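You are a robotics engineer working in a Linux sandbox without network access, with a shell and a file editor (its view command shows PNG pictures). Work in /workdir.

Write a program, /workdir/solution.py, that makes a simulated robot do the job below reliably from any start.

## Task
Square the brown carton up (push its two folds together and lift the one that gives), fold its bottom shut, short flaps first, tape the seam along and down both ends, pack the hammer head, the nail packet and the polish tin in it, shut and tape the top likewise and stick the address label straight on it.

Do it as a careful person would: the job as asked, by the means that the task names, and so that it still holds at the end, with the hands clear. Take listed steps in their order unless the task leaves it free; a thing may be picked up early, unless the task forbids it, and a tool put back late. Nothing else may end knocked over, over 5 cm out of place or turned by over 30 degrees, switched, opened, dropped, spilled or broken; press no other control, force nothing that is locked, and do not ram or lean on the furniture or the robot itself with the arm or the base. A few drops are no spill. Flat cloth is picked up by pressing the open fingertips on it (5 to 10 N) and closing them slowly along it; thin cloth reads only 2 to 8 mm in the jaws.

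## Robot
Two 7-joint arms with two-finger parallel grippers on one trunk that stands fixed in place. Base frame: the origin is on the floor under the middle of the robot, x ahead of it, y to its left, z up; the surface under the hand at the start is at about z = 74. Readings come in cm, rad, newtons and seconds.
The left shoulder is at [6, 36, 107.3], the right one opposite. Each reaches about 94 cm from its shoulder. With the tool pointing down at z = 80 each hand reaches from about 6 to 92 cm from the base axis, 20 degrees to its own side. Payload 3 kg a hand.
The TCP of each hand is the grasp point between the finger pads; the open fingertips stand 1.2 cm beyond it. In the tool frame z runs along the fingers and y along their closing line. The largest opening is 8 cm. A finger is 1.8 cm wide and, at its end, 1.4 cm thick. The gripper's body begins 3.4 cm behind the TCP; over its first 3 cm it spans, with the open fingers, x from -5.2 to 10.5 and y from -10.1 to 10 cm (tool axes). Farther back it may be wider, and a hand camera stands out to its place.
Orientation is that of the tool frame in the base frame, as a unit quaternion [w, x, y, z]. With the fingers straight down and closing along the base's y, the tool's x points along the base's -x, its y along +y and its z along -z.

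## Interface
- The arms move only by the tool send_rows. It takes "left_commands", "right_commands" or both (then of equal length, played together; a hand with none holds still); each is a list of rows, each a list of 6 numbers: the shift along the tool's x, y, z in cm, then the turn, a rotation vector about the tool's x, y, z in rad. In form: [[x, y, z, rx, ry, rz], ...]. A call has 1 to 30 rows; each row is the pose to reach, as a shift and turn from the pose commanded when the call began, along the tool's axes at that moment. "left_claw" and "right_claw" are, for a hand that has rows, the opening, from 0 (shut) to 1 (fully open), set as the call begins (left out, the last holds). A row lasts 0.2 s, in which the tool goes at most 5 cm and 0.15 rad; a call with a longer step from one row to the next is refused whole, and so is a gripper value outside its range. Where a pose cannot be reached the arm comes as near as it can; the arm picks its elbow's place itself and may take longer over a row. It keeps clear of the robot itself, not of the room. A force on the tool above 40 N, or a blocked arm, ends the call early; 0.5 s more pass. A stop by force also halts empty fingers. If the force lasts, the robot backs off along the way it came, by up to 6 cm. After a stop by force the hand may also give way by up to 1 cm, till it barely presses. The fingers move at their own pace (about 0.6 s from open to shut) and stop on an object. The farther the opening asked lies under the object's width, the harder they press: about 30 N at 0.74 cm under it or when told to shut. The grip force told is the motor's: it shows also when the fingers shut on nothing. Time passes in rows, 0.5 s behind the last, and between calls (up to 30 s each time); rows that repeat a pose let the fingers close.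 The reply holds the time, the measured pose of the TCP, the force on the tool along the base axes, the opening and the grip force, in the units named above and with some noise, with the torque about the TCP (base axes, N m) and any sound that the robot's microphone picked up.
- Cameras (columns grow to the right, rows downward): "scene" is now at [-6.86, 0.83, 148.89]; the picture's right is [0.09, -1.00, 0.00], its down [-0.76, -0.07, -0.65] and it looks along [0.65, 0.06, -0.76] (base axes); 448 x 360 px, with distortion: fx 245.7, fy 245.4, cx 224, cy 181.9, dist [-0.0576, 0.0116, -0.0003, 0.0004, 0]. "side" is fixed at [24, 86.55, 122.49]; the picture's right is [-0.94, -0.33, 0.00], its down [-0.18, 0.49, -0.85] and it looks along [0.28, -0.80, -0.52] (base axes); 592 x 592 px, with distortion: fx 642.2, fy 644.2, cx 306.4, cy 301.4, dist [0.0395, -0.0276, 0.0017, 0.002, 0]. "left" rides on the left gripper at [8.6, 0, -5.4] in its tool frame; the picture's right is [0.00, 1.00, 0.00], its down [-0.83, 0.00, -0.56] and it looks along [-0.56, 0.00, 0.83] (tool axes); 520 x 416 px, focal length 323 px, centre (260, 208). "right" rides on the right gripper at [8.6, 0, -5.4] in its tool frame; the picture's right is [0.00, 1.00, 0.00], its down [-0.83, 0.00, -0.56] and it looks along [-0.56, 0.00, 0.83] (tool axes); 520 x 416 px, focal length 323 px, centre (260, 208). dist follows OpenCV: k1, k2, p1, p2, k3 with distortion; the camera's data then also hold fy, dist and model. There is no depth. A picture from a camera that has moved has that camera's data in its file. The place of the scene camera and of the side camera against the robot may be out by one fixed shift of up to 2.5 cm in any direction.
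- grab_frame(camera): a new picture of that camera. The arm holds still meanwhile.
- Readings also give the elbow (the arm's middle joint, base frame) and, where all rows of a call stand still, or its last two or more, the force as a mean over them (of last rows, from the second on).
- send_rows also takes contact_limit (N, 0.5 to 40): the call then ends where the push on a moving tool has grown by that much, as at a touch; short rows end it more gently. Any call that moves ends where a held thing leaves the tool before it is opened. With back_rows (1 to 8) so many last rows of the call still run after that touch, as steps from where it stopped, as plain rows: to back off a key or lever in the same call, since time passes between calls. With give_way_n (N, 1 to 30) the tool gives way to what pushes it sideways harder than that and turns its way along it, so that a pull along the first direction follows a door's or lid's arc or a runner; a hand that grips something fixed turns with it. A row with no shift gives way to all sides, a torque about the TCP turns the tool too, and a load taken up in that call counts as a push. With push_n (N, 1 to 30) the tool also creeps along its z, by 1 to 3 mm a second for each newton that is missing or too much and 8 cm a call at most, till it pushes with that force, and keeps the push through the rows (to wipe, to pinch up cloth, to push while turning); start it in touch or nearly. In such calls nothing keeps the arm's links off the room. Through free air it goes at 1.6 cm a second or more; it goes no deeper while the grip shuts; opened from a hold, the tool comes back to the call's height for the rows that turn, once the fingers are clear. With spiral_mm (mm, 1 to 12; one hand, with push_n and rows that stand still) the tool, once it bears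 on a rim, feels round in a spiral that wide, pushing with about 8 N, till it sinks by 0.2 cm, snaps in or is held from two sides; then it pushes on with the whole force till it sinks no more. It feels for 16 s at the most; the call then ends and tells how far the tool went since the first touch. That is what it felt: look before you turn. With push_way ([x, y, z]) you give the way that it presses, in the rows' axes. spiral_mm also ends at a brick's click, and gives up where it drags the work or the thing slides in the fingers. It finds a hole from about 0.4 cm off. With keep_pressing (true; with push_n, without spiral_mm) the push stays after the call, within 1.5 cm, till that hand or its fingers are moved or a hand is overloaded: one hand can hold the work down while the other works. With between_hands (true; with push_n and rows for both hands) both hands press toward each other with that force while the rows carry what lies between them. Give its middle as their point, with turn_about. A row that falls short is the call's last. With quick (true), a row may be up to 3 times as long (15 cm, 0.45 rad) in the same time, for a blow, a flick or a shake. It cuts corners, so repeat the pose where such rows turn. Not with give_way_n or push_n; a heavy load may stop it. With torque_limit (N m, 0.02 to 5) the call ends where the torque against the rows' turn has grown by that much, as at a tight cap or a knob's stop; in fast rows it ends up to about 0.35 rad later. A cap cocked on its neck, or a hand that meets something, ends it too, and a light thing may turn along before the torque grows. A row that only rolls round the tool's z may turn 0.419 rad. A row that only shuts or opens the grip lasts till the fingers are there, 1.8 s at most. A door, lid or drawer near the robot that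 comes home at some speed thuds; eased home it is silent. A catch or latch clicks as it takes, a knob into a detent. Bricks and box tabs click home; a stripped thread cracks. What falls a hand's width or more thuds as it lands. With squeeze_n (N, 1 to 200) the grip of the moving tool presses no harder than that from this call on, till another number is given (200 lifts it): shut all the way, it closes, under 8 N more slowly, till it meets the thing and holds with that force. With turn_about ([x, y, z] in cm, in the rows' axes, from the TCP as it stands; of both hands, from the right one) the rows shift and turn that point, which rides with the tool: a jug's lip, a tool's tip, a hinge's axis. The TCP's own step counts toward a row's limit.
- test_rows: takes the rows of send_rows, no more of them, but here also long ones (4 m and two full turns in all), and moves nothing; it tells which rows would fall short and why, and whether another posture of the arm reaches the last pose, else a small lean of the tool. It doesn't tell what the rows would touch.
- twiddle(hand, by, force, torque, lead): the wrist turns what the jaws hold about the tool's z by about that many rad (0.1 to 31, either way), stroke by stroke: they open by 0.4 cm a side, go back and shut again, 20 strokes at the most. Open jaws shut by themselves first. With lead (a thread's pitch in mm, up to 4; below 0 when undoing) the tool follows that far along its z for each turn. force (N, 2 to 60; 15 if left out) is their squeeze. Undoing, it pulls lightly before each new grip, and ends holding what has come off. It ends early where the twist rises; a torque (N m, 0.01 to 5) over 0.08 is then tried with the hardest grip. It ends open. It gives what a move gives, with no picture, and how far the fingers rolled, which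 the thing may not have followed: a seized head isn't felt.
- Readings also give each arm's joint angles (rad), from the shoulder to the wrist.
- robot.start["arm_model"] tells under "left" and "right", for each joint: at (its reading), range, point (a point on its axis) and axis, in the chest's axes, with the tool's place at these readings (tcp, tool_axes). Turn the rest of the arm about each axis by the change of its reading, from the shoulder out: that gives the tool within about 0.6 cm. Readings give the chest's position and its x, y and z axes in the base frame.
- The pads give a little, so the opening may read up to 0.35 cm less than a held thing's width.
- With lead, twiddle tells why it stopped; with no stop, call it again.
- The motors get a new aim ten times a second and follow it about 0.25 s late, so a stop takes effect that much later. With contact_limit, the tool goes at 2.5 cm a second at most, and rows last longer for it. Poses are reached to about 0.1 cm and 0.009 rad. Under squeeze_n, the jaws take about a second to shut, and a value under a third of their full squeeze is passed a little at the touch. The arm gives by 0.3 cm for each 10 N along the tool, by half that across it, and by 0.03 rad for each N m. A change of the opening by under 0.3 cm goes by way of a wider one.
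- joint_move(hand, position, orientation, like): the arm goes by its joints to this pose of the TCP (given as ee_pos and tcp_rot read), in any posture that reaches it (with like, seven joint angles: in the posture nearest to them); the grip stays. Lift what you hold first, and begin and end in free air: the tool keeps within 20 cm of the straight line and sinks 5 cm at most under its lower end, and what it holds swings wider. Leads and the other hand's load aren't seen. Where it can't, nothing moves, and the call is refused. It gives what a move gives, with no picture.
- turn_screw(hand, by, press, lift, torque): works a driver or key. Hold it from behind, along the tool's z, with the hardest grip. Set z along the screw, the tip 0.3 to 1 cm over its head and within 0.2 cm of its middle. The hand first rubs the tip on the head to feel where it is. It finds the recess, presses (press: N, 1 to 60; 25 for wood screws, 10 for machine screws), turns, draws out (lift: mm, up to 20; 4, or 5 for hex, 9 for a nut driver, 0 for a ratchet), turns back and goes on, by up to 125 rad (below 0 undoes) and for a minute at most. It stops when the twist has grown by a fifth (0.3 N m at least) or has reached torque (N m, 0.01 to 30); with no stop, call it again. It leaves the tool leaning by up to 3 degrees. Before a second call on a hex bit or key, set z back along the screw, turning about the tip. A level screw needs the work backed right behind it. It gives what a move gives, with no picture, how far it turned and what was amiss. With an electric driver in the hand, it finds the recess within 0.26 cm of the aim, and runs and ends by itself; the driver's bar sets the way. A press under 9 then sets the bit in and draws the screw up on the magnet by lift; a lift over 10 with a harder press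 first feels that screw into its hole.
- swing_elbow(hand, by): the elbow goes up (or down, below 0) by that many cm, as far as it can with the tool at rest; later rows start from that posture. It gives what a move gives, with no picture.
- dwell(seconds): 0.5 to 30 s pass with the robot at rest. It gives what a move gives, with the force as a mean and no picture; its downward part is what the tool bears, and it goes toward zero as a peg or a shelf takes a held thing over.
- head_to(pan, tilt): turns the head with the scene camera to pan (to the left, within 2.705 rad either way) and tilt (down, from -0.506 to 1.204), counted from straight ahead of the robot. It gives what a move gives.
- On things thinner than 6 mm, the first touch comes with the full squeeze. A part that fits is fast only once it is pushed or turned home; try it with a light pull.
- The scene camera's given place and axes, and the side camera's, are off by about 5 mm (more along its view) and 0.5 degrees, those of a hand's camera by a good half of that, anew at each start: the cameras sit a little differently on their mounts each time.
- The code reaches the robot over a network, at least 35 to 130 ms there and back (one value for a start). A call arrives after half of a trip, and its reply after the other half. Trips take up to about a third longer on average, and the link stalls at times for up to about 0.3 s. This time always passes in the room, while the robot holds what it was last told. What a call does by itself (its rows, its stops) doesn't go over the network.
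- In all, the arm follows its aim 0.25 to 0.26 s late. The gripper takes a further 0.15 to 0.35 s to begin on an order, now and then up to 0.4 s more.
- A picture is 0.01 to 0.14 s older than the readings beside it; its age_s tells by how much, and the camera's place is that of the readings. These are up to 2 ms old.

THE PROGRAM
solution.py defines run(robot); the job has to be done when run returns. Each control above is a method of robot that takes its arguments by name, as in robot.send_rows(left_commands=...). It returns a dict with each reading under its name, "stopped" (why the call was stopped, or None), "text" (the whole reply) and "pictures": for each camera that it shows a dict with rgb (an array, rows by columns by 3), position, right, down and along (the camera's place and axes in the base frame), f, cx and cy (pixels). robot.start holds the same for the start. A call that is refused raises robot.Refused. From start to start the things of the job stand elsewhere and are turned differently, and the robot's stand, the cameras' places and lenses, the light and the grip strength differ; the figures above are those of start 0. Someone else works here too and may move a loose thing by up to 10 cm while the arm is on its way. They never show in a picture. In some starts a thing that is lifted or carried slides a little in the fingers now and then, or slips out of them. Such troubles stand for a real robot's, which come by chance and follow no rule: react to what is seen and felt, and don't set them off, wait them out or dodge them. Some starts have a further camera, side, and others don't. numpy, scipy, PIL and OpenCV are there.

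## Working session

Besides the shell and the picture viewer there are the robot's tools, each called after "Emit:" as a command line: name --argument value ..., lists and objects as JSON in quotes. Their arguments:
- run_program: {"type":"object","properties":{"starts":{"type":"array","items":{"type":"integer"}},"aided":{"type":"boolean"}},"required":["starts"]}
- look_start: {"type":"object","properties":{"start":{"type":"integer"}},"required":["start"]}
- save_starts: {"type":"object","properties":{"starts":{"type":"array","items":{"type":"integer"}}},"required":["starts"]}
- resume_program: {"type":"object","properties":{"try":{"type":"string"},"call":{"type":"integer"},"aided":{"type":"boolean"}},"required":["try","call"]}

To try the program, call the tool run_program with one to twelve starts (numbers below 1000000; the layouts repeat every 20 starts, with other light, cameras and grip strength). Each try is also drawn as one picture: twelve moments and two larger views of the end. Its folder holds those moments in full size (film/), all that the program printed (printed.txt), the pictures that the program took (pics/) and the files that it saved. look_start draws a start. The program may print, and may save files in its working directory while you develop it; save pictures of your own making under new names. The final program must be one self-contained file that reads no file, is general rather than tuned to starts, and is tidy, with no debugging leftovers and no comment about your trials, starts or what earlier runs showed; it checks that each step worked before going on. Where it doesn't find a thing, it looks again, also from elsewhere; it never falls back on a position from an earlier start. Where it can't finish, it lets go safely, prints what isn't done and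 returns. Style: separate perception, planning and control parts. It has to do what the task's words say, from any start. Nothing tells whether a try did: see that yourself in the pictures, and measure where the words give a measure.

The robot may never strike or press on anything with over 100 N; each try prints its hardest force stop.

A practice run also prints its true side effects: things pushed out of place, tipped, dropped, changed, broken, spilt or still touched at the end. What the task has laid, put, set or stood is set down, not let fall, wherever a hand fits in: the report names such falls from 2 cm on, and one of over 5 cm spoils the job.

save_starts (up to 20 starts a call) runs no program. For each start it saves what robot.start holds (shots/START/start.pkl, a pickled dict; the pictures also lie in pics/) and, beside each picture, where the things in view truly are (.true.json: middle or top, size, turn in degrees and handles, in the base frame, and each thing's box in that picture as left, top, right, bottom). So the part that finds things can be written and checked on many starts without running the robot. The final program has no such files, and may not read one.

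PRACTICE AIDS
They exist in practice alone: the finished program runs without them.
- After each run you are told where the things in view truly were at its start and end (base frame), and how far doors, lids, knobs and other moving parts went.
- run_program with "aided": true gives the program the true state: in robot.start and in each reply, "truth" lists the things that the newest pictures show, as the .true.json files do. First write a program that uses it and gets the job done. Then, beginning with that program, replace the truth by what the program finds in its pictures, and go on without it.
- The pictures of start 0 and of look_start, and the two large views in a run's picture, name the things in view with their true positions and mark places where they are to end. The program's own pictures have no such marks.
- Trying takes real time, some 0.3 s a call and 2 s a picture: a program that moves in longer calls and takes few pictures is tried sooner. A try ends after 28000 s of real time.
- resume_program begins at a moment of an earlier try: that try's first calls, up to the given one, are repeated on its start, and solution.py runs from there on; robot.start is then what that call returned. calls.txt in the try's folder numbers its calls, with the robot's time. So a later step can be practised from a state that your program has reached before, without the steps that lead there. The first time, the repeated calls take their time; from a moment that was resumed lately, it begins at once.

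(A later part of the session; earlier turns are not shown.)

```bash
cd /workdir; cat src/a_geometry.py src/b_models.py
```

```text
"""Square up, tape, fill, shut and label a carton with two arms.

Lengths are in cm, forces in N, and angles in degrees unless a name says otherwise. A pose is a pair
(position of the TCP, matrix whose columns are the tool's axes). The parts of this file are geometry,
models, perception, planning, control and the job itself.
"""
import contextlib
import itertools
from dataclasses import dataclass, replace

import cv2
import numpy as np
from scipy import optimize
from scipy.spatial import ConvexHull
from scipy.spatial.transform import Rotation

# ======================================================================================================
# Geometry
# ======================================================================================================

EX, EY, EZ = np.eye(3)
SIDE = {'left': 1, 'right': -1}
TIP_REACH = 1.2         # the fingertips stand this far beyond the TCP
TIP_HALF = 0.9          # half a finger's width
FINGER = 1.4            # a finger's thickness
FULL_OPENING = 8.0


def vec(*values):
    return np.array(values, float)


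def unit(v):
    return np.asarray(v, float) / np.linalg.norm(v, axis=-1, keepdims=True)


def sin(degrees):
    return np.sin(np.radians(degrees))


def cos(degrees):
    return np.cos(np.radians(degrees))


def bearing(v):
    return np.degrees(np.arctan2(v[1], v[0]))


def wrap(degrees, period=360.0):
    """The equivalent angle nearest to zero."""
    return (degrees + period / 2) % period - period / 2


def rot(axis, degrees):
    return Rotation.from_rotvec(np.radians(degrees) * np.asarray(axis, float)).as_matrix()


def rotation_between(first, second):
    """Rotation vector (rad), in the first orientation's axes, that leads to the second."""
    return Rotation.from_matrix(first.T @ second).as_rotvec()


def tool_axes(z, x):
    z = unit(z)
    x = unit(x - z * (x @ z))
    return np.column_stack([x, np.cross(z, x), z])


def upright(yaw=0.0):
    """Fingers straight down; at yaw 0 they close along y and the camera is on the robot's side."""
    return rot(EZ, yaw) @ tool_axes(-EZ, -EX)


def lean(toward, degrees, camera_ahead):
    """Fingers tilted from the vertical toward a level direction, closing across that direction."""
    x = toward * cos(degrees) + EZ * sin(degrees)
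    return tool_axes(toward * sin(degrees) - EZ * cos(degrees), x if camera_ahead else -x)


def tilt_and_yaw(axes):
    """The tilt (rotation vector, degrees) and the yaw for which axes = rot(tilt, 1) @ upright(yaw)."""
    across = np.cross(-EZ, axes[:, 2])
    size = np.linalg.norm(across)
    tilt = across / (size + 1e-12) * np.degrees(np.arctan2(size, -axes[2, 2]))
    return tilt, bearing(-rot(tilt, -1.0) @ axes[:, 0])


def tip_at(point, axes, edge=0.0, reach=TIP_REACH):
    """Pose that puts the fingertips' middle, or their edge at tool x = edge, at a point."""
    return np.asarray(point, float) - axes @ vec(edge, 0, reach), axes


def shifted(pose, by):
    return pose[0] + np.asarray(by, float), pose[1]


def between(first, second, share):
    turn = Rotation.from_rotvec(share * rotation_between(first[1], second[1])).as_matrix()
    return first[0] + (second[0] - first[0]) * share, first[1] @ turn


def steps_needed(first, second, step, swing):
    """The number of steps from one pose to another, if none is longer than a step (cm) or a swing (rad)."""
    distance, turn = np.linalg.norm(second[0] - first[0]), np.linalg.norm(rotation_between(first[1], second[1]))
    return int(np.ceil(max(distance / step, turn / swing) - 1e-6))


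def filled_in(way, step, swing):
    return way[:1] + [between(*pair, share) for pair in zip(way, way[1:])
                      for share in np.linspace(0, 1, 1 + steps_needed(*pair, step, swing))[1:]]


def together(*moments):
    """Each hand's list of poses, from moments that give a pose by hand."""
    return {hand: [moment[hand] for moment in moments] for hand in moments[0]}


@dataclass(frozen=True, eq=False)
class Frame:
    """A place and a turn about the vertical."""
    origin: np.ndarray
    yaw: float = 0.0

    @property
    def axes(self):
        c, s = cos(self.yaw), sin(self.yaw)
        return np.array([[c, -s, 0], [s, c, 0], [0, 0, 1]])

    def to_base(self, points):
        return self.origin + np.asarray(points, float) @ self.axes.T

    def to_local(self, points):
        return (np.asarray(points, float) - self.origin) @ self.axes

    def pose(self, local):
        return self.to_base(local[0]), self.axes @ local[1]

    def local_pose(self, pose):
        return self.to_local(pose[0]), self.axes.T @ pose[1]

    def place(self, parts):
        return [self.to_base(part) for part in parts]

    def moved(self, by=(0, 0, 0), turn=0.0):
        return Frame(self.to_base(by), self.yaw + turn)

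    def toward(self, other, share):
        return Frame(self.origin + (other.origin - self.origin) * share, self.yaw + (other.yaw - self.yaw) * share)

    def nearest_turn(self, other, period):
        """This frame, turned by whole periods to come nearest to another."""
        return Frame(self.origin, other.yaw + wrap(self.yaw - other.yaw, period))

    def gap(self, other):
        return np.linalg.norm((other.origin - self.origin)[:2])


BASE = Frame(np.zeros(3))


# ======================================================================================================
# Models: a part is the corners of a convex solid, in a frame that stands on the table under its thing
# ======================================================================================================

TABLE_HEIGHT = 74.0
SHOULDER = {hand: vec(6, 36 * side, 107.3) for hand, side in SIDE.items()}
CAMERA_AT, CAMERA_TILT = vec(8.6, 0, -5.4), 34.2


def box(xs, ys, zs):
    return np.array(list(itertools.product(xs, ys, zs)), float)


def prism(outline, zs):
    return np.array([(x, y, z) for x, y in outline for z in zs], float)


def cylinder(x, y, radius, zs):
    return prism([(x + radius * cos(a), y + radius * sin(a)) for a in range(0, 360, 15)], zs)


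PEDESTALS = [cylinder(*shoulder[:2], 14, (TABLE_HEIGHT, shoulder[2] + 15)) for shoulder in SHOULDER.values()]


def hand_boxes(opening):
    """Fingers, body, motor, camera and wrist, in the tool frame."""
    inner = opening / 2
    fingers = [box((-TIP_HALF, TIP_HALF), (side * inner, side * (inner + thickness)), zs)
               for side in (1, -1) for thickness, zs in ((FINGER, (-1, TIP_REACH)), (2.9, (-3.4, -1)))]
    return fingers + [box((-2.7, 2.7), (-10.2, 10.2), (-10, -3.4)), box((-5.2, -2.7), (-1.7, 1.7), (-7.8, -4.2)),
                      box((7.5, 11.2), (-2.2, 2.2), (-8, -4.7)), box((-4.2, 4.2), (-4.2, 4.2), (-20, -10.5))]


def hand_parts(pose, opening):
    return [pose[0] + part @ pose[1].T for part in hand_boxes(opening)]


class Arm:
    """Foretells the joints of an arm, which follow the tool with the least turning, for many cases at once."""

    EASY = vec(0.0, -0.3, 0.0, 2.3, 0.0, 1.05, -0.7)
    LEVER = 30.0            # cm that a radian of the tool's turn counts for
    STRETCHED = 0.8         # rad of the elbow, below which the arm is too straight to be guided well
    WRIST_RADIUS = 6.0

    def __init__(self, model, chest):
        self.rest, self.range = vec(*model['at']), np.array(model['range'])
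        self.range[3, 0] = self.STRETCHED
        self.points, self.axes = np.array(model['point']) + chest, unit(model['axis'])
        self.tool = vec(*model['tcp']) + chest, np.array(model['tool_axes']).T

    def rehearse(self, frames, way):
        """For a way given in each of some frames: the least room (rad) that the joints keep, and the wrist's places."""
        origins, turns = np.array([frame.origin for frame in frames]), np.array([frame.axes for frame in frames])
        heading = bearing((origins + turns @ way[0][0] - self.points[0]).T)
        yaw = tilt_and_yaw(way[0][1])[1] + np.array([frame.yaw for frame in frames])
        joints = np.tile(self.EASY, (len(frames), 1))
        joints[:, [0, 6]] = np.radians([heading, heading - yaw]).T * self.axes[0, 2]
        joints[:, 6] = self.EASY[6] + wrap(joints[:, 6] - self.EASY[6], 2 * np.pi)
        room, wrists = np.full(len(frames), np.inf), []
        for position, axes in filled_in(way, 4.0, 0.15):
            joints, wrist, arrived = self._follow(joints, origins + turns @ position, turns @ axes, 8 if wrists else 30)
            free = np.minimum(joints - self.range[:, 0], self.range[:, 1] - joints).min(axis=1)
            room = np.minimum(room, np.where(arrived, free, -1.0))
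            wrists.append(wrist)
        return room, np.array(wrists)

    def _follow(self, joints, positions, axes, steps):
        """The joints and the wrist after some steps toward poses, and whether the tool is there."""
        joints, wrist, away = joints.copy(), np.zeros((len(joints), 3)), np.ones(len(joints), bool)
        while steps and away.any():
            position, turn, jacobian, wrist[away] = self._chain(joints[away])
            twist = Rotation.from_matrix(axes[away] @ turn.transpose(0, 2, 1)).as_rotvec()
            error = np.hstack([positions[away] - position, self.LEVER * twist])
            pull = np.linalg.solve(jacobian @ jacobian.transpose(0, 2, 1) + 2 * np.eye(6), error[:, :, None])
            change = (jacobian.transpose(0, 2, 1) @ pull)[:, :, 0]
            joints[away] += change * 0.2 / np.maximum(np.abs(change).max(axis=1, keepdims=True), 0.2)
            away[away] = np.linalg.norm(error, axis=1) > 0.25
            steps -= 1
        return joints, wrist, ~away

    def _chain(self, joints):
        """The TCP, the tool's axes, the Jacobian and the wrist."""
        turn, shift, points, axes = np.tile(np.eye(3), (len(joints), 1, 1)), 0, [], []
        for point, axis, angles in zip(self.points, self.axes, (joints - self.rest).T):
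            points.append(turn @ point + shift)
            axes.append(turn @ axis)
            turn = turn @ Rotation.from_rotvec(angles[:, None] * axis).as_matrix()
            shift = points[-1] - turn @ point
        position, axes = turn @ self.tool[0] + shift, np.stack(axes, axis=2)
        levers = np.cross(axes, position[:, :, None] - np.stack(points, axis=2), axis=1)
        return position, turn @ self.tool[1], np.concatenate([levers, self.LEVER * axes], axis=1), points[5]


@dataclass(frozen=True, eq=False)
class Thing:
    name: str
    colour: str
    parts: tuple            # the parts that show this colour
    period: int             # the turn after which it looks the same
    others: tuple = ()

    @property
    def bulk(self):
        return self.parts + self.others

    @property
    def size(self):
        return np.vstack(self.parts).max(axis=0) - np.vstack(self.parts).min(axis=0) * (1, 1, 0)


HAMMER = Thing('hammer head', 'grey', (prism([(-4.75, -1.5), (1.4, -1.5), (4.75, -0.35), (4.75, 0.35), (1.4, 1.5), (-4.75, 1.5)], (0, 3)),), 360)
PACKET = Thing('nail packet', 'blue', (box((-4, 4), (-2.25, 2.25), (0, 2.8)),), 180)
TIN = Thing('polish tin', 'red', (cylinder(0, 0, 2.7, (0, 3.2)),), 1)
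GUN = Thing('tape gun', 'red', (box((-15.3, -2.5), (-2.75, -0.65), (1.8, 4.3)), cylinder(3.7, 0.95, 3.65, (5.2, 5.55))), 360,
            (cylinder(3.7, 0.95, 5.35, (0.5, 5.5)), box((-3.5, 8.5), (-3.5, 2.5), (0, 0.5)), box((8.5, 15.4), (-6.3, -1.0), (0, 5.8))))


def tumbled_gun(roll, pitch):
    """The gun as it may lie after a fall, with the middle of its tape over the origin."""
    handle, hub, tape, plate, nose = (part @ (rot(EY, -pitch) @ rot(EX, roll)).T for part in GUN.bulk)
    origin = vec(*tape.mean(axis=0)[:2], np.vstack([handle, hub, tape])[:, 2].min())
    return replace(GUN, parts=(handle - origin, tape - origin), others=(plate - origin, nose - origin))


FLIPPED, ON_TAPE, ON_ROLLER = tumbled_gun(180, 3.5), tumbled_gun(-90, 21), tumbled_gun(90, 7)
FALLEN = (FLIPPED, ON_TAPE, ON_ROLLER)
FEEDER = Thing('label feeder', 'grey', (box((-5.3, 5.7), (-5.9, 5.9), (0, 7.4)),), 90, (box((-8.4, -5), (-4, 4), (6.8, 7.5)),))
LABEL = Thing('address label', 'white', (box((-4.55, 4.55), (-2.9, 2.9), (0, 0.01)),), 180)
LEAFLET = Thing('leaflet', 'white', (np.array([(x, y, z) for x, z in ((0, 0.5), (16, 28.5), (20, 0)) for y in (-20.6, 20.6)]),), 360)
ITEMS = (HAMMER, PACKET, TIN)

FEEDER_TOP, LABEL_ON_FEEDER = 7.5, -3.75
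GUN_HANDLE = 2.2
# The hand leans back until its camera lies on the handle, since the gun would sag that far in a weak grip.
GUN_GRIP = vec(-4.0, -1.7, 2.15), rot(EY, -13.5) @ upright()
FLIPPED_GRIP = vec(-16.6, 2.65, 2.0), upright()
ROLLER, ROLLER_RADIUS = vec(14.15, -5.05, 2.9), 1.2

# The carton. Flat or lying, its frame has x along the folds, the bottom toward -x and the short upper panel toward +y.
# Standing, x runs along the seam. A flap's angle is 0 in line with its wall and 90 when shut.
LENGTH, WIDTH, FLAP, CARD = 20.0, 14.0, 7.0, 0.35
END, FLANK = LENGTH / 2 + CARD, WIDTH / 2 + CARD
TUBE_HALF, FLAT_HALF = 11.6, (LENGTH + WIDTH) / 2
FLAT = Thing('brown carton', 'card', (box((-TUBE_HALF, TUBE_HALF), (-3, FLAT_HALF), (0, 0.35)),
                                      box((-TUBE_HALF, TUBE_HALF), (-FLAT_HALF, 3), (0.9, 1.25)),
                                      box((-11.2, 11.2), (-FLAT_HALF, FLAT_HALF), (0.2, 0.9))), 180)


OPEN, SPREAD, AJAR, SHUT = (0, 0, 0), (-95, -95, 0), (50, 50, 88), (90, 90, 90)
LYING_STATES = ((4,), (30,), (60,), (84,))


@dataclass(frozen=True)
class Stance:
    """Heights on the standing carton."""
    middle: float
    short_hinge: float
    long_hinge: float
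    top: float


BOTTOM_UP, UPRIGHT = (Stance(middle, middle + 4.22, middle + 4.62, middle + 4.75) for middle in (TUBE_HALF, 4.75))


def flap_axes(outward, angle):
    """Direction from a flap's hinge to its edge, and the normal of its outer face."""
    return EZ * cos(angle) - outward * sin(angle), outward * cos(angle) + EZ * sin(angle)


@dataclass(frozen=True, eq=False)
class Carton:
    """The opened carton: lying (no stance; bends = angle of its walls) or standing (bends = left, right, short flaps)."""
    frame: Frame
    bends: tuple
    stance: Stance = None

    @property
    def bulk(self):
        """Lying, the carton counts as one solid; standing, as its walls and the flaps on top of them."""
        if self.stance is None:
            run, rise = WIDTH * cos(self.bends[0]) / 2, WIDTH * sin(self.bends[0]) + 0.7
            return self.frame.place([np.vstack([box((-11.4, 11.4), (shift - 10.25, shift + 10.25), (z,)) for shift, z in ((run, 0), (-run, rise))])])
        boards = []
        for outward, apart, span, hinge, bend in (
                *[(side * EY, WIDTH, LENGTH, self.stance.long_hinge, bend) for side, bend in zip((1, -1), self.bends)],
                *[(side * EX, LENGTH, WIDTH - CARD, self.stance.short_hinge, self.bends[2]) for side in (1, -1)]):
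            for angle, reach, extra in ((0, -hinge, CARD), (bend, FLAP, 0)):
                along, normal = flap_axes(outward, angle)
                corners = box((0, reach), (0, CARD), (-span / 2 - extra, span / 2 + extra)) @ np.array([along, normal, np.cross(EZ, outward)])
                boards.append(corners + outward * apart / 2 + EZ * hinge)
        return self.frame.place(boards)
```

```bash
cd /workdir; cat src/c_perception.py
```

```text
# ======================================================================================================
# Perception
# ======================================================================================================

@dataclass(frozen=True)
class View:
    """A hand camera's picture with the camera's place; the columns of axes are its right, down and along."""
    hand: str
    rgb: np.ndarray
    position: np.ndarray
    axes: np.ndarray
    focal: float
    centre: np.ndarray
    tint: np.ndarray = None     # log of red/green, green/blue and brightness, each against the table's
    valid: np.ndarray = None    # pixels that the fingers do not hide

    @staticmethod
    def of(hand, picture):
        axes = np.column_stack([picture[name] for name in ('right', 'down', 'along')])
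        return View(hand, picture['rgb'], vec(*picture['position']), Rotation.from_matrix(axes).as_matrix(),
                    picture['f'], vec(picture['cx'], picture['cy']) - 0.5)

    def remounted(self, mount):
        """The view with its camera shifted (cm) and turned (degrees) in its own axes."""
        return replace(self, position=self.position + self.axes @ mount[:3], axes=self.axes @ rot(mount[3:], 1.0))

    def project(self, points):
        local = (points - self.position) @ self.axes
        return self.centre + self.focal * local[..., :2] / np.maximum(local[..., 2:], 1.0)

    def rays(self, pixels):
        return unit(np.column_stack([(pixels - self.centre) / self.focal, np.ones(len(pixels))]) @ self.axes.T)

    def sample(self, image, points):
        """Values of an image where points (rows by columns by 3) are seen; zero outside the picture."""
        pixels = self.project(points).astype(np.float32)
        return cv2.remap(image.astype(np.float32), pixels[..., 0], pixels[..., 1], cv2.INTER_LINEAR)


def finger_free(shape):
    """Mask of the pixels that the open fingers leave free."""
    rows, columns = np.indices(shape[:2]) / vec(*shape[:2])[:, None, None]
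    return ((rows < 0.66) | (np.abs(columns - 0.5) < 0.19)).astype(np.float32)


def calibrate_mounts(views, table):
    """Shift and turn of each hand's camera on its mount, such that features seen twice line up."""
    sift = cv2.SIFT_create(nfeatures=1500, contrastThreshold=0.012)
    features = [sift.detectAndCompute(cv2.cvtColor(view.rgb, cv2.COLOR_RGB2GRAY), finger_free(view.rgb.shape).astype(np.uint8))
                for view in views]
    pairs = []
    for (i, (points_i, marks_i)), (j, (points_j, marks_j)) in itertools.combinations(enumerate(features), 2):
        if min(len(points_i), len(points_j)) < 2:
            continue
        matches = [m for m, second in cv2.BFMatcher().knnMatch(marks_i, marks_j, k=2) if m.distance < 0.8 * second.distance]
        if matches:
            pairs.append((i, j, np.array([points_i[m.queryIdx].pt for m in matches]) - 0.25,
                          np.array([points_j[m.trainIdx].pt for m in matches]) - 0.25))

    def misses(mounts):
        """For each match, by how much its two rays miss each other and at what height."""
        moved = [view.remounted(mounts[:6] if view.hand == 'left' else mounts[6:]) for view in views]
        gaps, heights = [], []
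        for i, j, pixels_i, pixels_j in pairs:
            first, second, offset = moved[i].rays(pixels_i), moved[j].rays(pixels_j), moved[j].position - moved[i].position
            normal = np.cross(first, second)
            size = np.linalg.norm(normal, axis=1) + 1e-9
            gaps.append(normal @ offset / size)
            heights.append(moved[i].position[2] + first[:, 2] * np.sum(np.cross(offset, second) * normal, axis=1) / size ** 2)
        return np.concatenate(gaps), np.concatenate(heights) - table

    mounts = np.zeros(12)
    if pairs:
        gaps, heights = misses(mounts)
        good = (np.abs(gaps) < 1.5) & (heights > -2.5) & (heights < 30)
        for scale in (0.3, 0.1, 0.05):
            mounts = optimize.least_squares(lambda m: np.r_[misses(m)[0][good], 0.15 * m], mounts, loss='cauchy', f_scale=scale).x
    return {'left': mounts[:6], 'right': mounts[6:]}


def log_colours(rgb):
    red, green, blue = np.log(cv2.GaussianBlur(rgb.astype(np.float32), (0, 0), 1.0) + 6).transpose(2, 0, 1)
    return np.dstack([red - green, green - blue, (red + green + blue) / 3])


def table_colour(views, table):
    """Log colour of the bare table: of the brown that one camera's views show there, the part that is less yellow than card."""
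    ahead = np.dstack([*np.meshgrid(np.arange(45.0, 65), np.arange(-50.0, 60)), np.full((110, 20), table)])
    colours = np.vstack([view.sample(log_colours(view.rgb), ahead)[view.sample(finger_free(view.rgb.shape), ahead) > 0.99]
                         for view in views])
    brown = colours[np.abs(colours[:, 0] - np.median(colours[:, 0])) < 0.07]
    return np.median(brown[np.abs(brown[:, 1] - np.percentile(brown[:, 1], 20)) < 0.04], axis=0)


class Cameras:
    """Knows how the hand cameras sit on their mounts and how the table looks to each."""

    def __init__(self, views, table):
        self.mounts = calibrate_mounts(views, table)
        self.table_colour = {hand: table_colour([view for view in views if view.hand == hand], table) for hand in SIDE}

    def develop(self, view):
        return replace(view.remounted(self.mounts[view.hand]), valid=finger_free(view.rgb.shape),
                       tint=log_colours(view.rgb) - self.table_colour[view.hand])


def ramp(values, against, certain):
    """Evidence that goes from -1 at one value to 1 at the other."""
    return np.clip(2 * (values - against) / (certain - against) - 1, -1, 1)


def evidence(view, colour):
    """How much each pixel speaks for a colour, from -1 to 1."""
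    redness, yellowness, lightness = view.tint.transpose(2, 0, 1)
    warmth = redness + yellowness
    grey = ramp(warmth, -0.06, -0.25)
    if colour == 'blue':
        values = np.minimum(grey, cv2.dilate(ramp(warmth, -0.56, -0.72), np.ones((61, 61))))
    elif colour == 'white':
        values = cv2.morphologyEx(np.minimum(grey, ramp(lightness, 0.0, 0.5)), cv2.MORPH_CLOSE, np.ones((9, 9)))
    else:
        values = {'grey': grey, 'wood': np.minimum(-grey, ramp(lightness, -1.2, -0.8)),
                  'red': ramp(redness - yellowness, 0.15, 0.45), 'card': ramp(yellowness, 0.015, 0.08),
                  'any': ramp(np.hypot(redness, yellowness), 0.06, 0.18)}[colour]
    return cv2.GaussianBlur(values.astype(np.float32), (0, 0), 1.2)


def fill_parts(shape, outlines):
    """Mask of the convex hulls of some sets of pixels."""
    mask = np.zeros(shape, np.uint8)
    for pixels in outlines:
        cv2.fillConvexPoly(mask, cv2.convexHull(np.rint(16 * np.clip(pixels, -2000, 2500)).astype(np.int32)), 1, shift=4)
    return mask


def silhouette(view, parts):
    return fill_parts(view.rgb.shape[:2], [view.project(part) for part in parts])


CELL = 0.5
PLAN = np.dstack(np.meshgrid(np.arange(10, 115, CELL), np.arange(-70, 85, CELL)))


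def within(frame, reach):
    """The plan's cells near a frame."""
    return np.linalg.norm(PLAN - frame.origin[:2], axis=2) < reach


def on_table(table):
    """The plan's cells well inside the table's outline."""
    return cv2.erode(fill_parts(PLAN.shape[:2], [(table[:, 0] - PLAN[0, 0]) / CELL]), np.ones((9, 9))) > 0


def climb(score, guess, steps):
    """The parameters, from a guess on, at which a score is highest."""
    simplex = guess + np.vstack([np.zeros(len(guess)), np.diag(steps)])
    return optimize.minimize(lambda p: -score(p), guess, method='Nelder-Mead',
                             options={'initial_simplex': simplex, 'xatol': 0.02, 'fatol': np.inf, 'maxfev': 50 * len(guess)}).x


class Search:
    """Looks for a shape of one colour in some views, disregarding what other, known parts cover."""

    def __init__(self, views, colour, known=()):
        self.views = views
        self.weights = [view.valid * (1 - cv2.dilate(silhouette(view, known), np.ones((5, 5)))) for view in views]
        self.maps = [evidence(view, colour) * weight for view, weight in zip(views, self.weights)]

    def at(self, points):
        """The evidence at points (rows by columns by 3); zero where no view shows them."""
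        total = sum(view.sample(values, points) for view, values in zip(self.views, self.maps))
        return total / (0.3 + sum(view.sample(weight, points) for view, weight in zip(self.views, self.weights)))

    def plan(self, height):
        return self.at(np.dstack([PLAN, np.full(PLAN.shape[:2], height)])).astype(np.float32)

    def spots(self, parts, height, yaws, allowed):
        """For each yaw, the (x, y, yaw) among the allowed cells at which the parts' footprint stands out most at a height, and by how much."""
        plan = self.plan(height)
        reach = int(np.linalg.norm(np.vstack(parts)[:, :2], axis=1).max() / CELL) + 5
        for yaw in yaws:
            inside = fill_parts((2 * reach + 1,) * 2, [(part @ rot(EZ, yaw).T)[:, :2] / CELL + reach for part in parts]).astype(np.float32)
            around = cv2.dilate(inside, np.ones((9, 9))) - inside
            response = np.where(allowed, cv2.filter2D(plan, -1, inside / inside.sum() - around / around.sum()), -9)
            yield vec(*PLAN[np.unravel_index(response.argmax(), response.shape)], yaw), response.max()

    def score(self, parts):
        return sum(np.vdot(silhouette(view, parts), values) for view, values in zip(self.views, self.maps))

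    def fit(self, model, guess, steps):
        """The parameters, from a guess on, at which a model's silhouette covers the most evidence."""
        for share in (1.0, 0.4, 0.15):
            guess = climb(lambda p: self.score(model(p)), guess, share * vec(*steps))
        return guess

    def contrast(self, parts):
        """Mean evidence inside the silhouette less that around it: near 2 for a perfect match."""
        sums = np.zeros((2, 2))
        for view, values, weight in zip(self.views, self.maps, self.weights):
            inside = silhouette(view, parts)
            for k, mask in enumerate((inside, cv2.dilate(inside, np.ones((21, 21))) - inside)):
                sums[k] += np.vdot(mask, values), np.vdot(mask, weight)
        inside, around = sums[:, 0] / (sums[:, 1] + 100)
        return inside - around


BOX_EDGES = np.array([(k, k | bit) for k in range(8) for bit in (1, 2, 4) if not k & bit])


def edge_pieces(boxes):
    """The first and the second ends of short pieces of some boxes' edges."""
    ends, shares = np.array(boxes)[:, BOX_EDGES].reshape(-1, 1, 2, 3), np.linspace(0.04, 0.96, 11)[:, None]
    points = ends[:, :, 0] + shares * (ends[:, :, 1] - ends[:, :, 0])
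    return np.stack([points[:, :-1], points[:, 1:]]).reshape(2, -1, 3)


def hidden(points, eye, boxes):
    """Which points some boxes hide from an eye."""
    covered = np.zeros(len(points), bool)
    for corners in boxes:
        inverse = np.linalg.inv(corners[[4, 2, 1]] - corners[0])
        crossings = (vec(0.01, 0.99)[:, None, None] - (eye - corners[0]) @ inverse) / ((points - eye) @ inverse + 1e-9)
        covered |= crossings.min(axis=0).max(axis=1) < np.minimum(crossings.max(axis=0).min(axis=1), 1)
    return covered


class Edges:
    """Tells how well the edges of some boxes, near a first place, lie on steps of brightness in views blurred by some pixels."""

    def __init__(self, views, boxes, known, blur):
        middles = edge_pieces(boxes).mean(axis=0)
        self.views = views
        self.slopes = [17 * np.hypot(blur, 1) * np.dstack(np.gradient(cv2.GaussianBlur(view.tint @ (0, -1, 1), (0, 0), blur))) for view in views]
        self.seen = [(view.sample(view.valid, middles[None])[0] > 0.99) & ~hidden(middles, view.position, [*boxes, *known]) for view in views]

    def score(self, boxes):
        """The share of the visible edges' length that shows."""
        pieces, shown, total = edge_pieces(boxes), 0, 1
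        for view, slopes, seen in zip(self.views, self.slopes, self.seen):
            if seen.any():
                runs, slope = np.subtract(*view.project(pieces[:, seen])), view.sample(slopes, pieces[:, seen].mean(axis=0)[None])[0]
                lengths = np.linalg.norm(runs, axis=1) + 1e-6
                shown += lengths @ np.tanh(np.abs((slope * runs) @ (1, -1)) / lengths)
                total += lengths.sum()
        return shown / total


GOOD_CONTRAST, GOOD_CARTON = 0.95, 0.65


def level_frame(parameters, level):
    return Frame(vec(*parameters[:2], level), wrap(parameters[2]))


def find_thing(thing, views, level, known, allowed):
    """The frame of a thing that stands on a level among the allowed cells, or None."""
    def model(parameters):
        return level_frame(parameters, level).place(thing.parts)

    def promise(parameters, response):
        return search.score(model(parameters)) * max(search.contrast(model(parameters)), 0.01) * max(response, 0.01)

    search = Search(views, thing.colour, known)
    height, yaws = (0, range(-30, 31, 10)) if thing is LEAFLET else (thing.size[2], range(0, thing.period, 8))
    guess, _ = max(search.spots(thing.parts, level + height, yaws, allowed), key=lambda spot: promise(*spot))
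    found = search.fit(model, guess, (1, 1, 5))
    frame = level_frame(found, level)
    return frame if search.contrast(model(found)) > GOOD_CONTRAST and np.any(allowed & within(frame, CELL)) else None


def find_table(views, level):
    """Outline (x, y) of the part of the table that the views show."""
    wood = cv2.morphologyEx((Search(views, 'wood').plan(level) > 0.4).astype(np.uint8), cv2.MORPH_OPEN, np.ones((7, 7)))
    _, patches, stats, _ = cv2.connectedComponentsWithStats(wood)
    largest = (patches == 1 + stats[1:, cv2.CC_STAT_AREA].argmax()).astype(np.uint8)
    without_overhangs = cv2.morphologyEx(largest, cv2.MORPH_OPEN, np.ones((41, 1)))
    return cv2.convexHull(PLAN[without_overhangs > 0].astype(np.float32))


def find_feeder(views, level, known, allowed):
    """The feeder's frame, with x along its label and away from the label's free end, or None."""
    body = find_thing(FEEDER, views, level, known, allowed)
    label = body and find_thing(LABEL, views, level + FEEDER_TOP, (), within(body, 6))
    if not label:
        return None
    yaw = label.yaw if label.to_local(body.origin)[0] > 0 else wrap(label.yaw + 180)
    return Frame(label.origin, yaw).moved((-LABEL_ON_FEEDER, 0, -FEEDER_TOP))


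def find_dropped_gun(postures, views, level, known, table):
    """In which of some postures the gun lies, and its frame, or None. Its red handle tells where it is, and its outline the rest."""
    views = [replace(view, valid=view.valid * silhouette(view, [prism(table[:, 0], (level, level + 3))])) for view in views]
    red, outline = Search(views, 'red', known), Search(views, 'any', known)

    def score(posture, parameters):
        parts = level_frame(parameters, level).place(posture.bulk)
        return red.score(parts[:1]) + outline.score(parts)

    def fit(posture, handle):
        guess = vec(*handle.to_base(-posture.parts[0].mean(axis=0))[:2], handle.yaw)
        return posture, climb(lambda p: score(posture, p), guess, (1, 1, 5))

    spots = red.spots([GUN.parts[0] - GUN.parts[0].mean(axis=0)], level + 3, range(0, 180, 6), True)
    handle = level_frame(max(spots, key=lambda spot: spot[1])[0], level)
    fits = [fit(posture, handle.moved(turn=turn)) for posture in postures for turn in (0, 180)]
    find_dropped_gun.scores = [round(score(*f)) for f in fits]
    posture, found = max(fits, key=lambda fitted: score(*fitted))
    frame = level_frame(found, level)
    find_dropped_gun.contrast = red.contrast(frame.place(posture.parts[:1])), outline.contrast(frame.place(posture.bulk))
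    return (posture, frame) if red.contrast(frame.place(posture.parts[:1])) > GOOD_CONTRAST else None


def find_flat(views, level, known, allowed, last=None):
    """The flat carton's frame, or None. Its last frame, or else the slots between its upper flaps, tell its ends apart."""
    frame = find_thing(FLAT, views, level, known, allowed)
    if frame is None:
        return None

    def slot_darkness(candidate):
        strips = candidate.to_base(box(np.r_[-10.5:-5.4:0.5, 5.5:10.6:0.5], np.arange(1.5, 4.6, 0.15), (1.0,)).reshape(22, -1, 3))
        seen = [view.sample(view.tint[..., 2], strips).mean(axis=0) for view in views if view.sample(view.valid, strips).min() > 0.99]
        return np.mean([np.median(profile) - profile.min() for profile in seen]) if seen else 0.0

    frame = frame.nearest_turn(last, 180) if last else max((frame, Frame(frame.origin, wrap(frame.yaw + 180))), key=slot_darkness)
    search = Search(views, FLAT.colour, known)
    return level_frame(search.fit(lambda p: level_frame(p, level).place(FLAT.parts), vec(*frame.origin[:2], frame.yaw), (0.4, 0.4, 2)), level)


def fit_carton(views, guess, known):
    """The opened carton near a guess, and how well it fits. Its colour tells roughly where it is, and its edges exactly."""
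    search, loose = Search(views, 'card', known), () if guess.bends == SHUT else guess.bends

    def carton(parameters):
        return replace(guess, frame=level_frame(parameters, guess.frame.origin[2]), bends=tuple(parameters[3:]) or guess.bends)

    def sharpened(parameters):
        def merit(p):
            return edges.score(carton(p).bulk) - 0.0015 * np.abs(p[3:] - loose).sum()

        for blur in (5, 2.5, 1):
            edges = Edges(views, carton(parameters).bulk, known, blur)
            parameters = climb(merit, parameters, blur * np.r_[0.15, 0.15, 0.7, [3] * len(loose)])
        return merit(parameters), carton(parameters)

    place = vec(*guess.frame.origin[:2], guess.frame.yaw)
    rough = np.r_[search.fit(lambda p: carton(p).bulk, place, (3, 3, 8)), loose]
    starts = np.r_[place, loose], rough, search.fit(lambda p: carton(p).bulk, rough, (0.7, 0.7, 3) + (15,) * len(loose))
    merit, found = max(map(sharpened, starts), key=lambda fit: fit[0])
    return merit + 0.15 * search.contrast(found.bulk), found


def has_lid(views, carton):
    """Whether the top of a standing carton is bright all over, with no sight of the shade inside."""
    top = carton.frame.to_base(box(range(-7, 8), range(-4, 5), (carton.stance.top,))[None])
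    return all(np.percentile(view.sample(view.tint[..., 2], top), 10) > -0.4 for view in views[:2])


def find_carton(views, guesses, known):
    """The opened carton in whichever of some states fits best, or None; in doubt, the first state."""
    def likelihood(fit):
        lid = 0 if fit[1].bends != SHUT else 1 if has_lid(views, fit[1]) else -1
        return fit[0] + 0.03 * (fit is fits[0]) + 0.2 * lid

    fits = [fit_carton(views, guess, known) for guess in guesses]
    merit, found = max(fits, key=likelihood)
    return found if merit > GOOD_CARTON else None


def coloured_area(views, colour, frame, half_length, half_width):
    """The area (square cm) that shows a colour in a level rectangle around a frame."""
    xs, ys = (np.arange(-half, half + 0.1, CELL) for half in (half_length, half_width))
    return CELL ** 2 * np.sum(Search(views, colour).at(frame.to_base(box(xs, ys, (0,)).reshape(len(xs), -1, 3))) > 0.3)


def shows_tape(view, middle, across):
    """At which of some points on a strip's middle line a view shows it unlike the card on both sides: redder, or glaring."""
    points = middle[:, None] + np.outer((-1.5, -0.8, 0.8, 1.5, -4.2, -3.4, 3.4, 4.2), across)
    tints = view.sample(view.tint, points)
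    unlike = tints[:, :4].mean(axis=1) - tints[:, 4:].mean(axis=1)
    return (view.sample(view.valid, points).min(axis=1) > 0.99) & (np.linalg.norm(unlike, axis=1) > 0.07) & (unlike[:, 0] > -0.02)


def taped_share(views, carton, end):
    """The share of the seam (0), or of its leg down the far (1) or the near (-1) end, that is seen to be taped."""
    frame, top = carton.frame, carton.stance.top
    strip = box((end * END,), (0,), top - np.arange(0.5, 3.9, 0.25)) if end else box(np.arange(-9.5, 9.6, 0.5), (0,), (top,))
    return np.any([shows_tape(view, frame.to_base(strip), frame.axes[:, 1]) for view in views], axis=0).mean()
```

```bash
cd /workdir; sed -n 1,300p src/d_planning.py
```

```text
# ======================================================================================================
# Planning: poses in the carton's frame, unless a function says otherwise
# ======================================================================================================

LYING_PLACE, STANDING_PLACE = vec(0, -3, 0), vec(4, -3, 0)      # from where the carton lay flat
HEADROOM, CARRY_HEIGHT = 9.0, 15.0
# Viewpoints for both hands: x, y from the middle, z, heading, tilt.
SURVEY = ((42, 26, 46, 0, 0), (48, 22, 46, 0, 12), (44, 30, 42, 55, 36), (66, 28, 45, 105, 25))
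SECOND_SURVEY = ((44, 46, 44, 10, 14), (62, 42, 46, 20, 22), (40, 21, 50, 25, 22))
PACKING = {HAMMER: (3.5, 2.7, 0), PACKET: (3.3, -2.0, 0), TIN: (-4.0, -0.5, 180)}   # x, y and yaw of the hand


def viewpoint(eye, heading, tilt):
    """Pose that puts the hand's camera at eye, looking toward a heading at a tilt from the vertical."""
    axes = rot(EZ, heading) @ rot(EY, CAMERA_TILT - tilt) @ upright()
    return np.asarray(eye, float) - axes @ CAMERA_AT, axes


def survey_poses(x, aside, z, heading, tilt):
    return {hand: viewpoint((x, side * aside, z), -side * heading, tilt) for hand, side in SIDE.items()}


def lookout_frame(site):
    return Frame(np.maximum(site.origin, (47, -np.inf, 0)))


def lookout_poses():
    """Two views from opposite corners that show all four walls."""
    return {hand: viewpoint(eye, bearing(-eye), 42) for hand, eye in (('left', vec(-9, 24, 37)), ('right', vec(13, -24, 37)))}


def end_viewpoints(stance):
    """The left hand's view of the far end and the right hand's view of the near end."""
    eyes = {hand: vec(21 * side, 17 * side, stance.top + 19) for hand, side in SIDE.items()}
    return {hand: viewpoint(eyes[hand], bearing(END * SIDE[hand] * EX - eyes[hand]), tilt) for hand, tilt in (('left', 22), ('right', 36))}


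def easiest_yaw(hand, pose):
    """The yaw at which the wrist is in the middle of its range, for a pose's place and tilt (base frame)."""
    return bearing(pose[0] - SHOULDER[hand]) - SIDE[hand] * np.interp(np.linalg.norm(tilt_and_yaw(pose[1])[0]), (20, 55), (43, -10))


def wrist_turn(hand, pose):
    return wrap(tilt_and_yaw(pose[1])[1] - easiest_yaw(hand, pose))


def travel_way(hand, start, goal, height):
    """Poses (base frame) up to a height, across with the wrist turning within its range, and down to the goal."""
    ends = [vec(*pose[0][:2], max(pose[0][2], height)) for pose in (start, goal)]
    tilts = [tilt_and_yaw(pose[1])[0] for pose in (start, goal)]
    yaws = [easiest_yaw(hand, pose) + wrist_turn(hand, pose) for pose in (start, goal)]

    def blend(pair, share):
        return pair[0] + (pair[1] - pair[0]) * share

    return [(blend(ends, t), rot(blend(tilts, t), 1.0) @ upright(blend(yaws, t))) for t in (0, 1 / 3, 2 / 3, 1)] + [goal]


# ---- squaring up

OPENING = np.array([
    # wall angle, tilt of the lower wall, its shift, left lean, right lean, how far the fold lies up the right fingers, squeeze
    (7, 0, 0, 8, -4, 0.5, 0.72), (14, 0, 0, 8, -2, 0.6, 0.6), (24, 0, 0, 8, 0, 0.7, 0.28), (30, 0, 0, 8, 0, 0.75, 0.22), (32, 0, -7, 8, 0, 0.75, 0.2),
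    (50, 0, -10, 25, 0, 0.75, 0.15), (65, 0, -10, 45, 0, 0.9, 0.1), (80, 0, -10, 48, 0, 2, 0.1),
    (100, 18, -10, 60, 0, 2, 0.1), (134, 38.4, -10, 73, 13, 2, 0.1)])
FOLD_GIVE = 0.042       # cm that each hand and fold give for a newton
EASING = np.array([OPENING[-1], (101, 16, -10, 65, 5, 2, 0), (85, 10, -10, 60, 0, 2, 0)])


def fold_grip(gap, lift=0.0):
    """Fingertips at the flat carton's two folds, a gap from each."""
    return {'left': tip_at((0, FLAT_HALF + gap, 0.42 + lift), lean(-EY, 8, True), TIP_HALF),
            'right': tip_at((0, -FLAT_HALF - gap, 0.35 + lift), lean(EY, -4, False), -TIP_HALF)}


def opening_poses(angle, tilt, shift, left_lean, right_lean, lag, squeeze):
    rise = angle - tilt
    along, normal = vec(0, -cos(rise), sin(rise)), vec(0, sin(rise), cos(rise))
    lower_fold = vec(0, FLAT_HALF - LENGTH + shift, 0.38)
    left_fold, right_fold = lower_fold + LENGTH * vec(0, cos(tilt), sin(tilt)), lower_fold + WIDTH * along
    raised = 2 * TIP_HALF * sin(min(left_lean, 48)) - np.interp(angle, (7, 24), (0.22, 0.05))
    on_wall = max((raised - CARD * cos(rise)) / sin(rise), 0) * along + CARD * normal
    return {'left': tip_at(left_fold + vec(0, on_wall[1] - squeeze, raised), lean(-EY, left_lean, True), TIP_HALF),
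            'right': tip_at(right_fold + vec(0, squeeze - CARD * sin(rise), 0), lean(EY, right_lean, False), -TIP_HALF, TIP_REACH - lag)}


def reopening_keys(angle, middle):
    """The keys for a carton that lies part open, with its middle at some y."""
    first = vec(*[np.interp(angle, OPENING[:, 0], column) for column in OPENING.T])
    first[2] = middle - WIDTH / 2 * (1 - cos(angle))
    return np.vstack([first, OPENING[OPENING[:, 0] > angle + 3]])


def opening_way(keys):
    moments = []
    for first, second in zip(keys, keys[1:]):
        count = int(max(np.abs(second - first)[[0, 2, 3]] / (2, 1, 4))) + 1
        moments += [opening_poses(*key) for key in np.linspace(first, second, count + 1)[1:]]
    return together(*moments)


# ---- turning the carton over between the hands

def standing_grip(share, gap):
    """Fingertips on the short walls, from the carton's middle, at a share of the quarter turn that stands it up."""
    turn = rot(EY, 90 * share)
    return {hand: tip_at(turn @ vec(-1.8, side * (END + gap), 2.2), turn @ rot(EY, -43) @ lean(-side * EY, 58, True), TIP_HALF)
            for hand, side in SIDE.items()}


def overturning_grip(share, gap):
    """Fingertips on the long walls, from the carton's middle, at a share of the half turn; they roll on the walls to stay off the table."""
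    turn, tilt = rot(EY, 180 * share), np.interp(share, (0, 0.2, 0.8, 1), (36, 72, 108, 128))
    edge = TIP_HALF * np.sign(tilt - 90)
    return {hand: tip_at(turn @ vec(0, side * (FLANK + gap), -1.3 - edge), turn @ lean(-side * EY, tilt, False), edge)
            for hand, side in SIDE.items()}


def held_at(frame, grip):
    return {hand: frame.pose(pose) for hand, pose in grip.items()}


def flap_pinch(height):
    """The left hand astride the long flap on its side."""
    return vec(0, WIDTH / 2 + CARD / 2, BOTTOM_UP.long_hinge + height), upright()


# ---- folding flaps; reach is the contact's distance from the hinge

def on_flap(hinge, outward, angle, reach, axes, corners, face=1):
    """Pose in which the foremost of some fingertip corners (tool frame) touches a flap's outer (1) or inner (-1) face."""
    along, normal = flap_axes(outward, angle)
    corners = np.asarray(corners, float) @ axes.T
    depth = (CARD if face > 0 else 0) - face * (face * corners @ normal).min()
    return hinge + along * (reach - corners.mean(axis=0) @ along) + normal * depth, axes


TIP_EDGES = ((TIP_HALF, 0, TIP_REACH), (-TIP_HALF, 0, TIP_REACH))


def short_flap_poses(stance, angle, reach):
    """Each open hand folds a short flap with its inner finger: the bottom's with the seam across, the top's with it ahead."""
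    poses = {}
    for hand, side in SIDE.items():
        outward, camera, tilt = (side * EX, side * EY, 5) if stance is UPRIGHT else (-side * EX, -EY, 15)
        axes = tool_axes(-outward * sin(tilt) - EZ * cos(tilt), camera)
        inner_tip = [(0, -np.sign(axes[:, 1] @ outward) * y, TIP_REACH) for y in (FULL_OPENING / 2, FULL_OPENING / 2 + FINGER)]
        poses[hand] = on_flap(outward * LENGTH / 2 + EZ * stance.short_hinge, outward, angle, reach, axes, inner_tip)
    return poses


def long_hinge(stance, side, x=0.0):
    return vec(x, side * WIDTH / 2, stance.long_hinge)


def long_flap_poses(stance, angle, reach):
    """Both hands fold the long flaps near the far end, which leaves room for the left hand to straddle the seam."""
    return {hand: on_flap(long_hinge(stance, side, x), side * EY, angle, reach, lean(-side * EY, tilt, False), TIP_EDGES)
            for hand, side, x, tilt in (('left', 1, 2, 30), ('right', -1, 7.5, 45))}


def splaying_poses(angle, reach):
    tilt = np.interp(angle, (-120, -30), (10, 25))
    return {hand: on_flap(long_hinge(UPRIGHT, side), side * EY, angle, reach, lean(-side * EY, tilt, False), TIP_EDGES, -1)
            for hand, side in SIDE.items()}


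def raising_poses(angle, reach):
    """The fingers wedge themselves under the spread flaps' edges and lean over as these rise."""
    tilt, upper_side = np.interp(angle, (-85, -40), (32, 55)), [(TIP_HALF, 0, TIP_REACH), (TIP_HALF, 0, TIP_REACH - 2)]
    return {hand: on_flap(long_hinge(UPRIGHT, side), side * EY, angle, reach, lean(-side * EY, tilt, True), upper_side)
            for hand, side in SIDE.items()}


def holding_pose(height):
    """The open left hand reaches over its spread flap, with a finger on each short top flap."""
    return tip_at((0, 3.6, UPRIGHT.short_hinge + height), lean(-EY, 18, False), TIP_HALF)


FOLDING_DRIFT = (0, 0.6, 0), -3.5    # folding the long flaps takes the empty carton back from this shift and turn
STRADDLE_OPENING = 6.4


def straddling_pose(stance, angle, reach):
    """The left hand folds its flap with the outer finger, so that the other finger comes down across the seam."""
    return on_flap(long_hinge(stance, 1, -7), EY, angle, reach, lean(EX, 6, False), [(TIP_HALF, STRADDLE_OPENING / 2, TIP_REACH)])


def steadying_way(stance):
    """The left hand goes from astride the seam to a place on the lid beside the tape's way."""
    beside = tip_at((0, 5.6, stance.top), lean(-EY, 58, True), -TIP_HALF)
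    astride = straddling_pose(stance, 90, 3.8)
    return [shifted(astride, by) for by in ((0, 0, 2), (0, 6, 2))] + [shifted(beside, by) for by in ((-6, 2, 2.5), (0, 0, 1.5), (0, 0, 0.4))]


# ---- taping

HANGING = np.column_stack([-EZ, EX, -EY])       # the gun's axes at tilt 0
FAR_TILT, TOP_TILT, EDGE_TILT, NEAR_TILT = 0.0, -5.0, -48.0, -68.0
TAPE_PRESSURE, MOST_GIVE, MOST_TWIST = 4.9, 1.0, 27.0
SLIDE = 0.022           # cm that the gun slides along its handle for each degree by which it is twisted in the fingers


@dataclass(frozen=True)
class Seat:
    """How the gun sits in the fingers: how far it has slid out of them, and how far the hand is turned on past it."""
    slid: float = 0.0
    twist: float = 0.0

    def lever(self, tilt):
        """From the TCP to the roller; at tilt 0 the gun hangs straight down, and above 0 its handle leans toward +x."""
        return rot(EY, tilt) @ HANGING @ (ROLLER + self.slid * EX - GUN_GRIP[0])

    def pose(self, x, z, tilt, y=0.0):
        """The hand's pose that puts the roller at (x, y, z)."""
        return vec(x, y, z) - self.lever(tilt), rot(EY, tilt + self.twist) @ HANGING @ GUN_GRIP[1]

    def roller(self, pose):
        """The (x, z, tilt) of the roller for a pose of the hand."""
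        tilt = -bearing(pose[1][[0, 2], 1]) - self.twist
        return *(pose[0] + self.lever(tilt))[[0, 2]], tilt


def roller_give(tilt):
    """How far (cm per N) the roller gives to an end wall: the wrist twists under the gun's lever."""
    return 0.03 + 0.12 * cos(tilt + 10) ** 2


def leg_end(stance):
    """Height at which the tape begins and ends; the two seams' legs do not meet."""
    return stance.top - 4.4


def taping_keys(stance):
    """The outline of the roller's way as (x, z, tilt, y): in from the right, down the far end, over the top, down the near end, out."""
    x, top, low = END + ROLLER_RADIUS, stance.top, leg_end(stance)
    return [(3, top + 4, -10, -26), (x + 1.2, top + 4, FAR_TILT, -12), (x + 1.2, top + 2, FAR_TILT), (x + 1.2, low, FAR_TILT),
            (x, top + 1, TOP_TILT), (5, top + 1, TOP_TILT), (-END, top + 1, EDGE_TILT),
            (-x - 0.8, top, NEAR_TILT), (-x, low, NEAR_TILT), (-x - 1, low, -35),
            (-x - 2.5, low, -35), (-x - 2.5, top + 3, -30), (4, top + 4, -20, -4)]


def cutting_key(wall, z, tilt):
    """The gun tipped up on the near wall, with whichever of roller and blade is foremost on it."""
    return wall - max(ROLLER_RADIUS, 2.55 * cos(tilt) + 1.05 * sin(tilt)), z, tilt


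# ---- labelling

LABEL_PLACE = vec(0, 3.7, UPRIGHT.top)
LABEL_PITCH, LABEL_ASIDE = 42.0, 1.2


def label_axes(pitch):
    """The left hand holding the label's end from behind and from the left, the label pointing along +x and down by a pitch."""
    return rot(EY, pitch) @ tool_axes(EX * cos(50) - EY * sin(50), -EY * cos(50) - EX * sin(50))


def label_scoop():
    """In the feeder's frame: the open fingers around the label's end, and the shut ones with that end bent up."""
    along, normal = rot(EY, LABEL_PITCH) @ EX, rot(EY, LABEL_PITCH) @ EZ
    held = vec(LABEL_ON_FEEDER - 1.5, LABEL_ASIDE, FEEDER_TOP) - 2.86 * along
    return (held - 1.2 * normal + 0.65 * along, label_axes(LABEL_PITCH)), (held, label_axes(LABEL_PITCH))


def label_laying_pose(behind, above):
    """The left hand, behind and above the place of the label's far end."""
    return LABEL_PLACE + vec(4.5 - behind, LABEL_ASIDE, above), label_axes(45)


def label_pinning_pose(height):
    return tip_at(LABEL_PLACE + vec(3.1, -1.2, height), lean(EY, 25, False), TIP_HALF)


# ---- keeping clear

AMPLE_ROOM = 2.5
DRAG_OPENING = 0.6
DRAG_TILTS = ((7, 0, 0), (-7, 0, 0), (7, 16, 0), (-7, 30, 0), (25, 0, 0), (-25, 0, 0))   # one finger bears; two would jam


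def cloud(parts, spacing=1.4):
    """Points that fill the upright boxes around some parts."""
    return np.vstack([box(*[np.linspace(low, high, 2 + int((high - low) / spacing)) for low, high in zip(part.min(axis=0), part.max(axis=0))])
                      for part in parts])


def hand_points(pose, opening):
    return pose[0] + cloud(hand_boxes(opening)) @ pose[1].T


def thinned(points):
    return np.unique(np.round(points / 0.7), axis=0) * 0.7


class Obstacles:
    """Tells how far points keep from some parts."""
```

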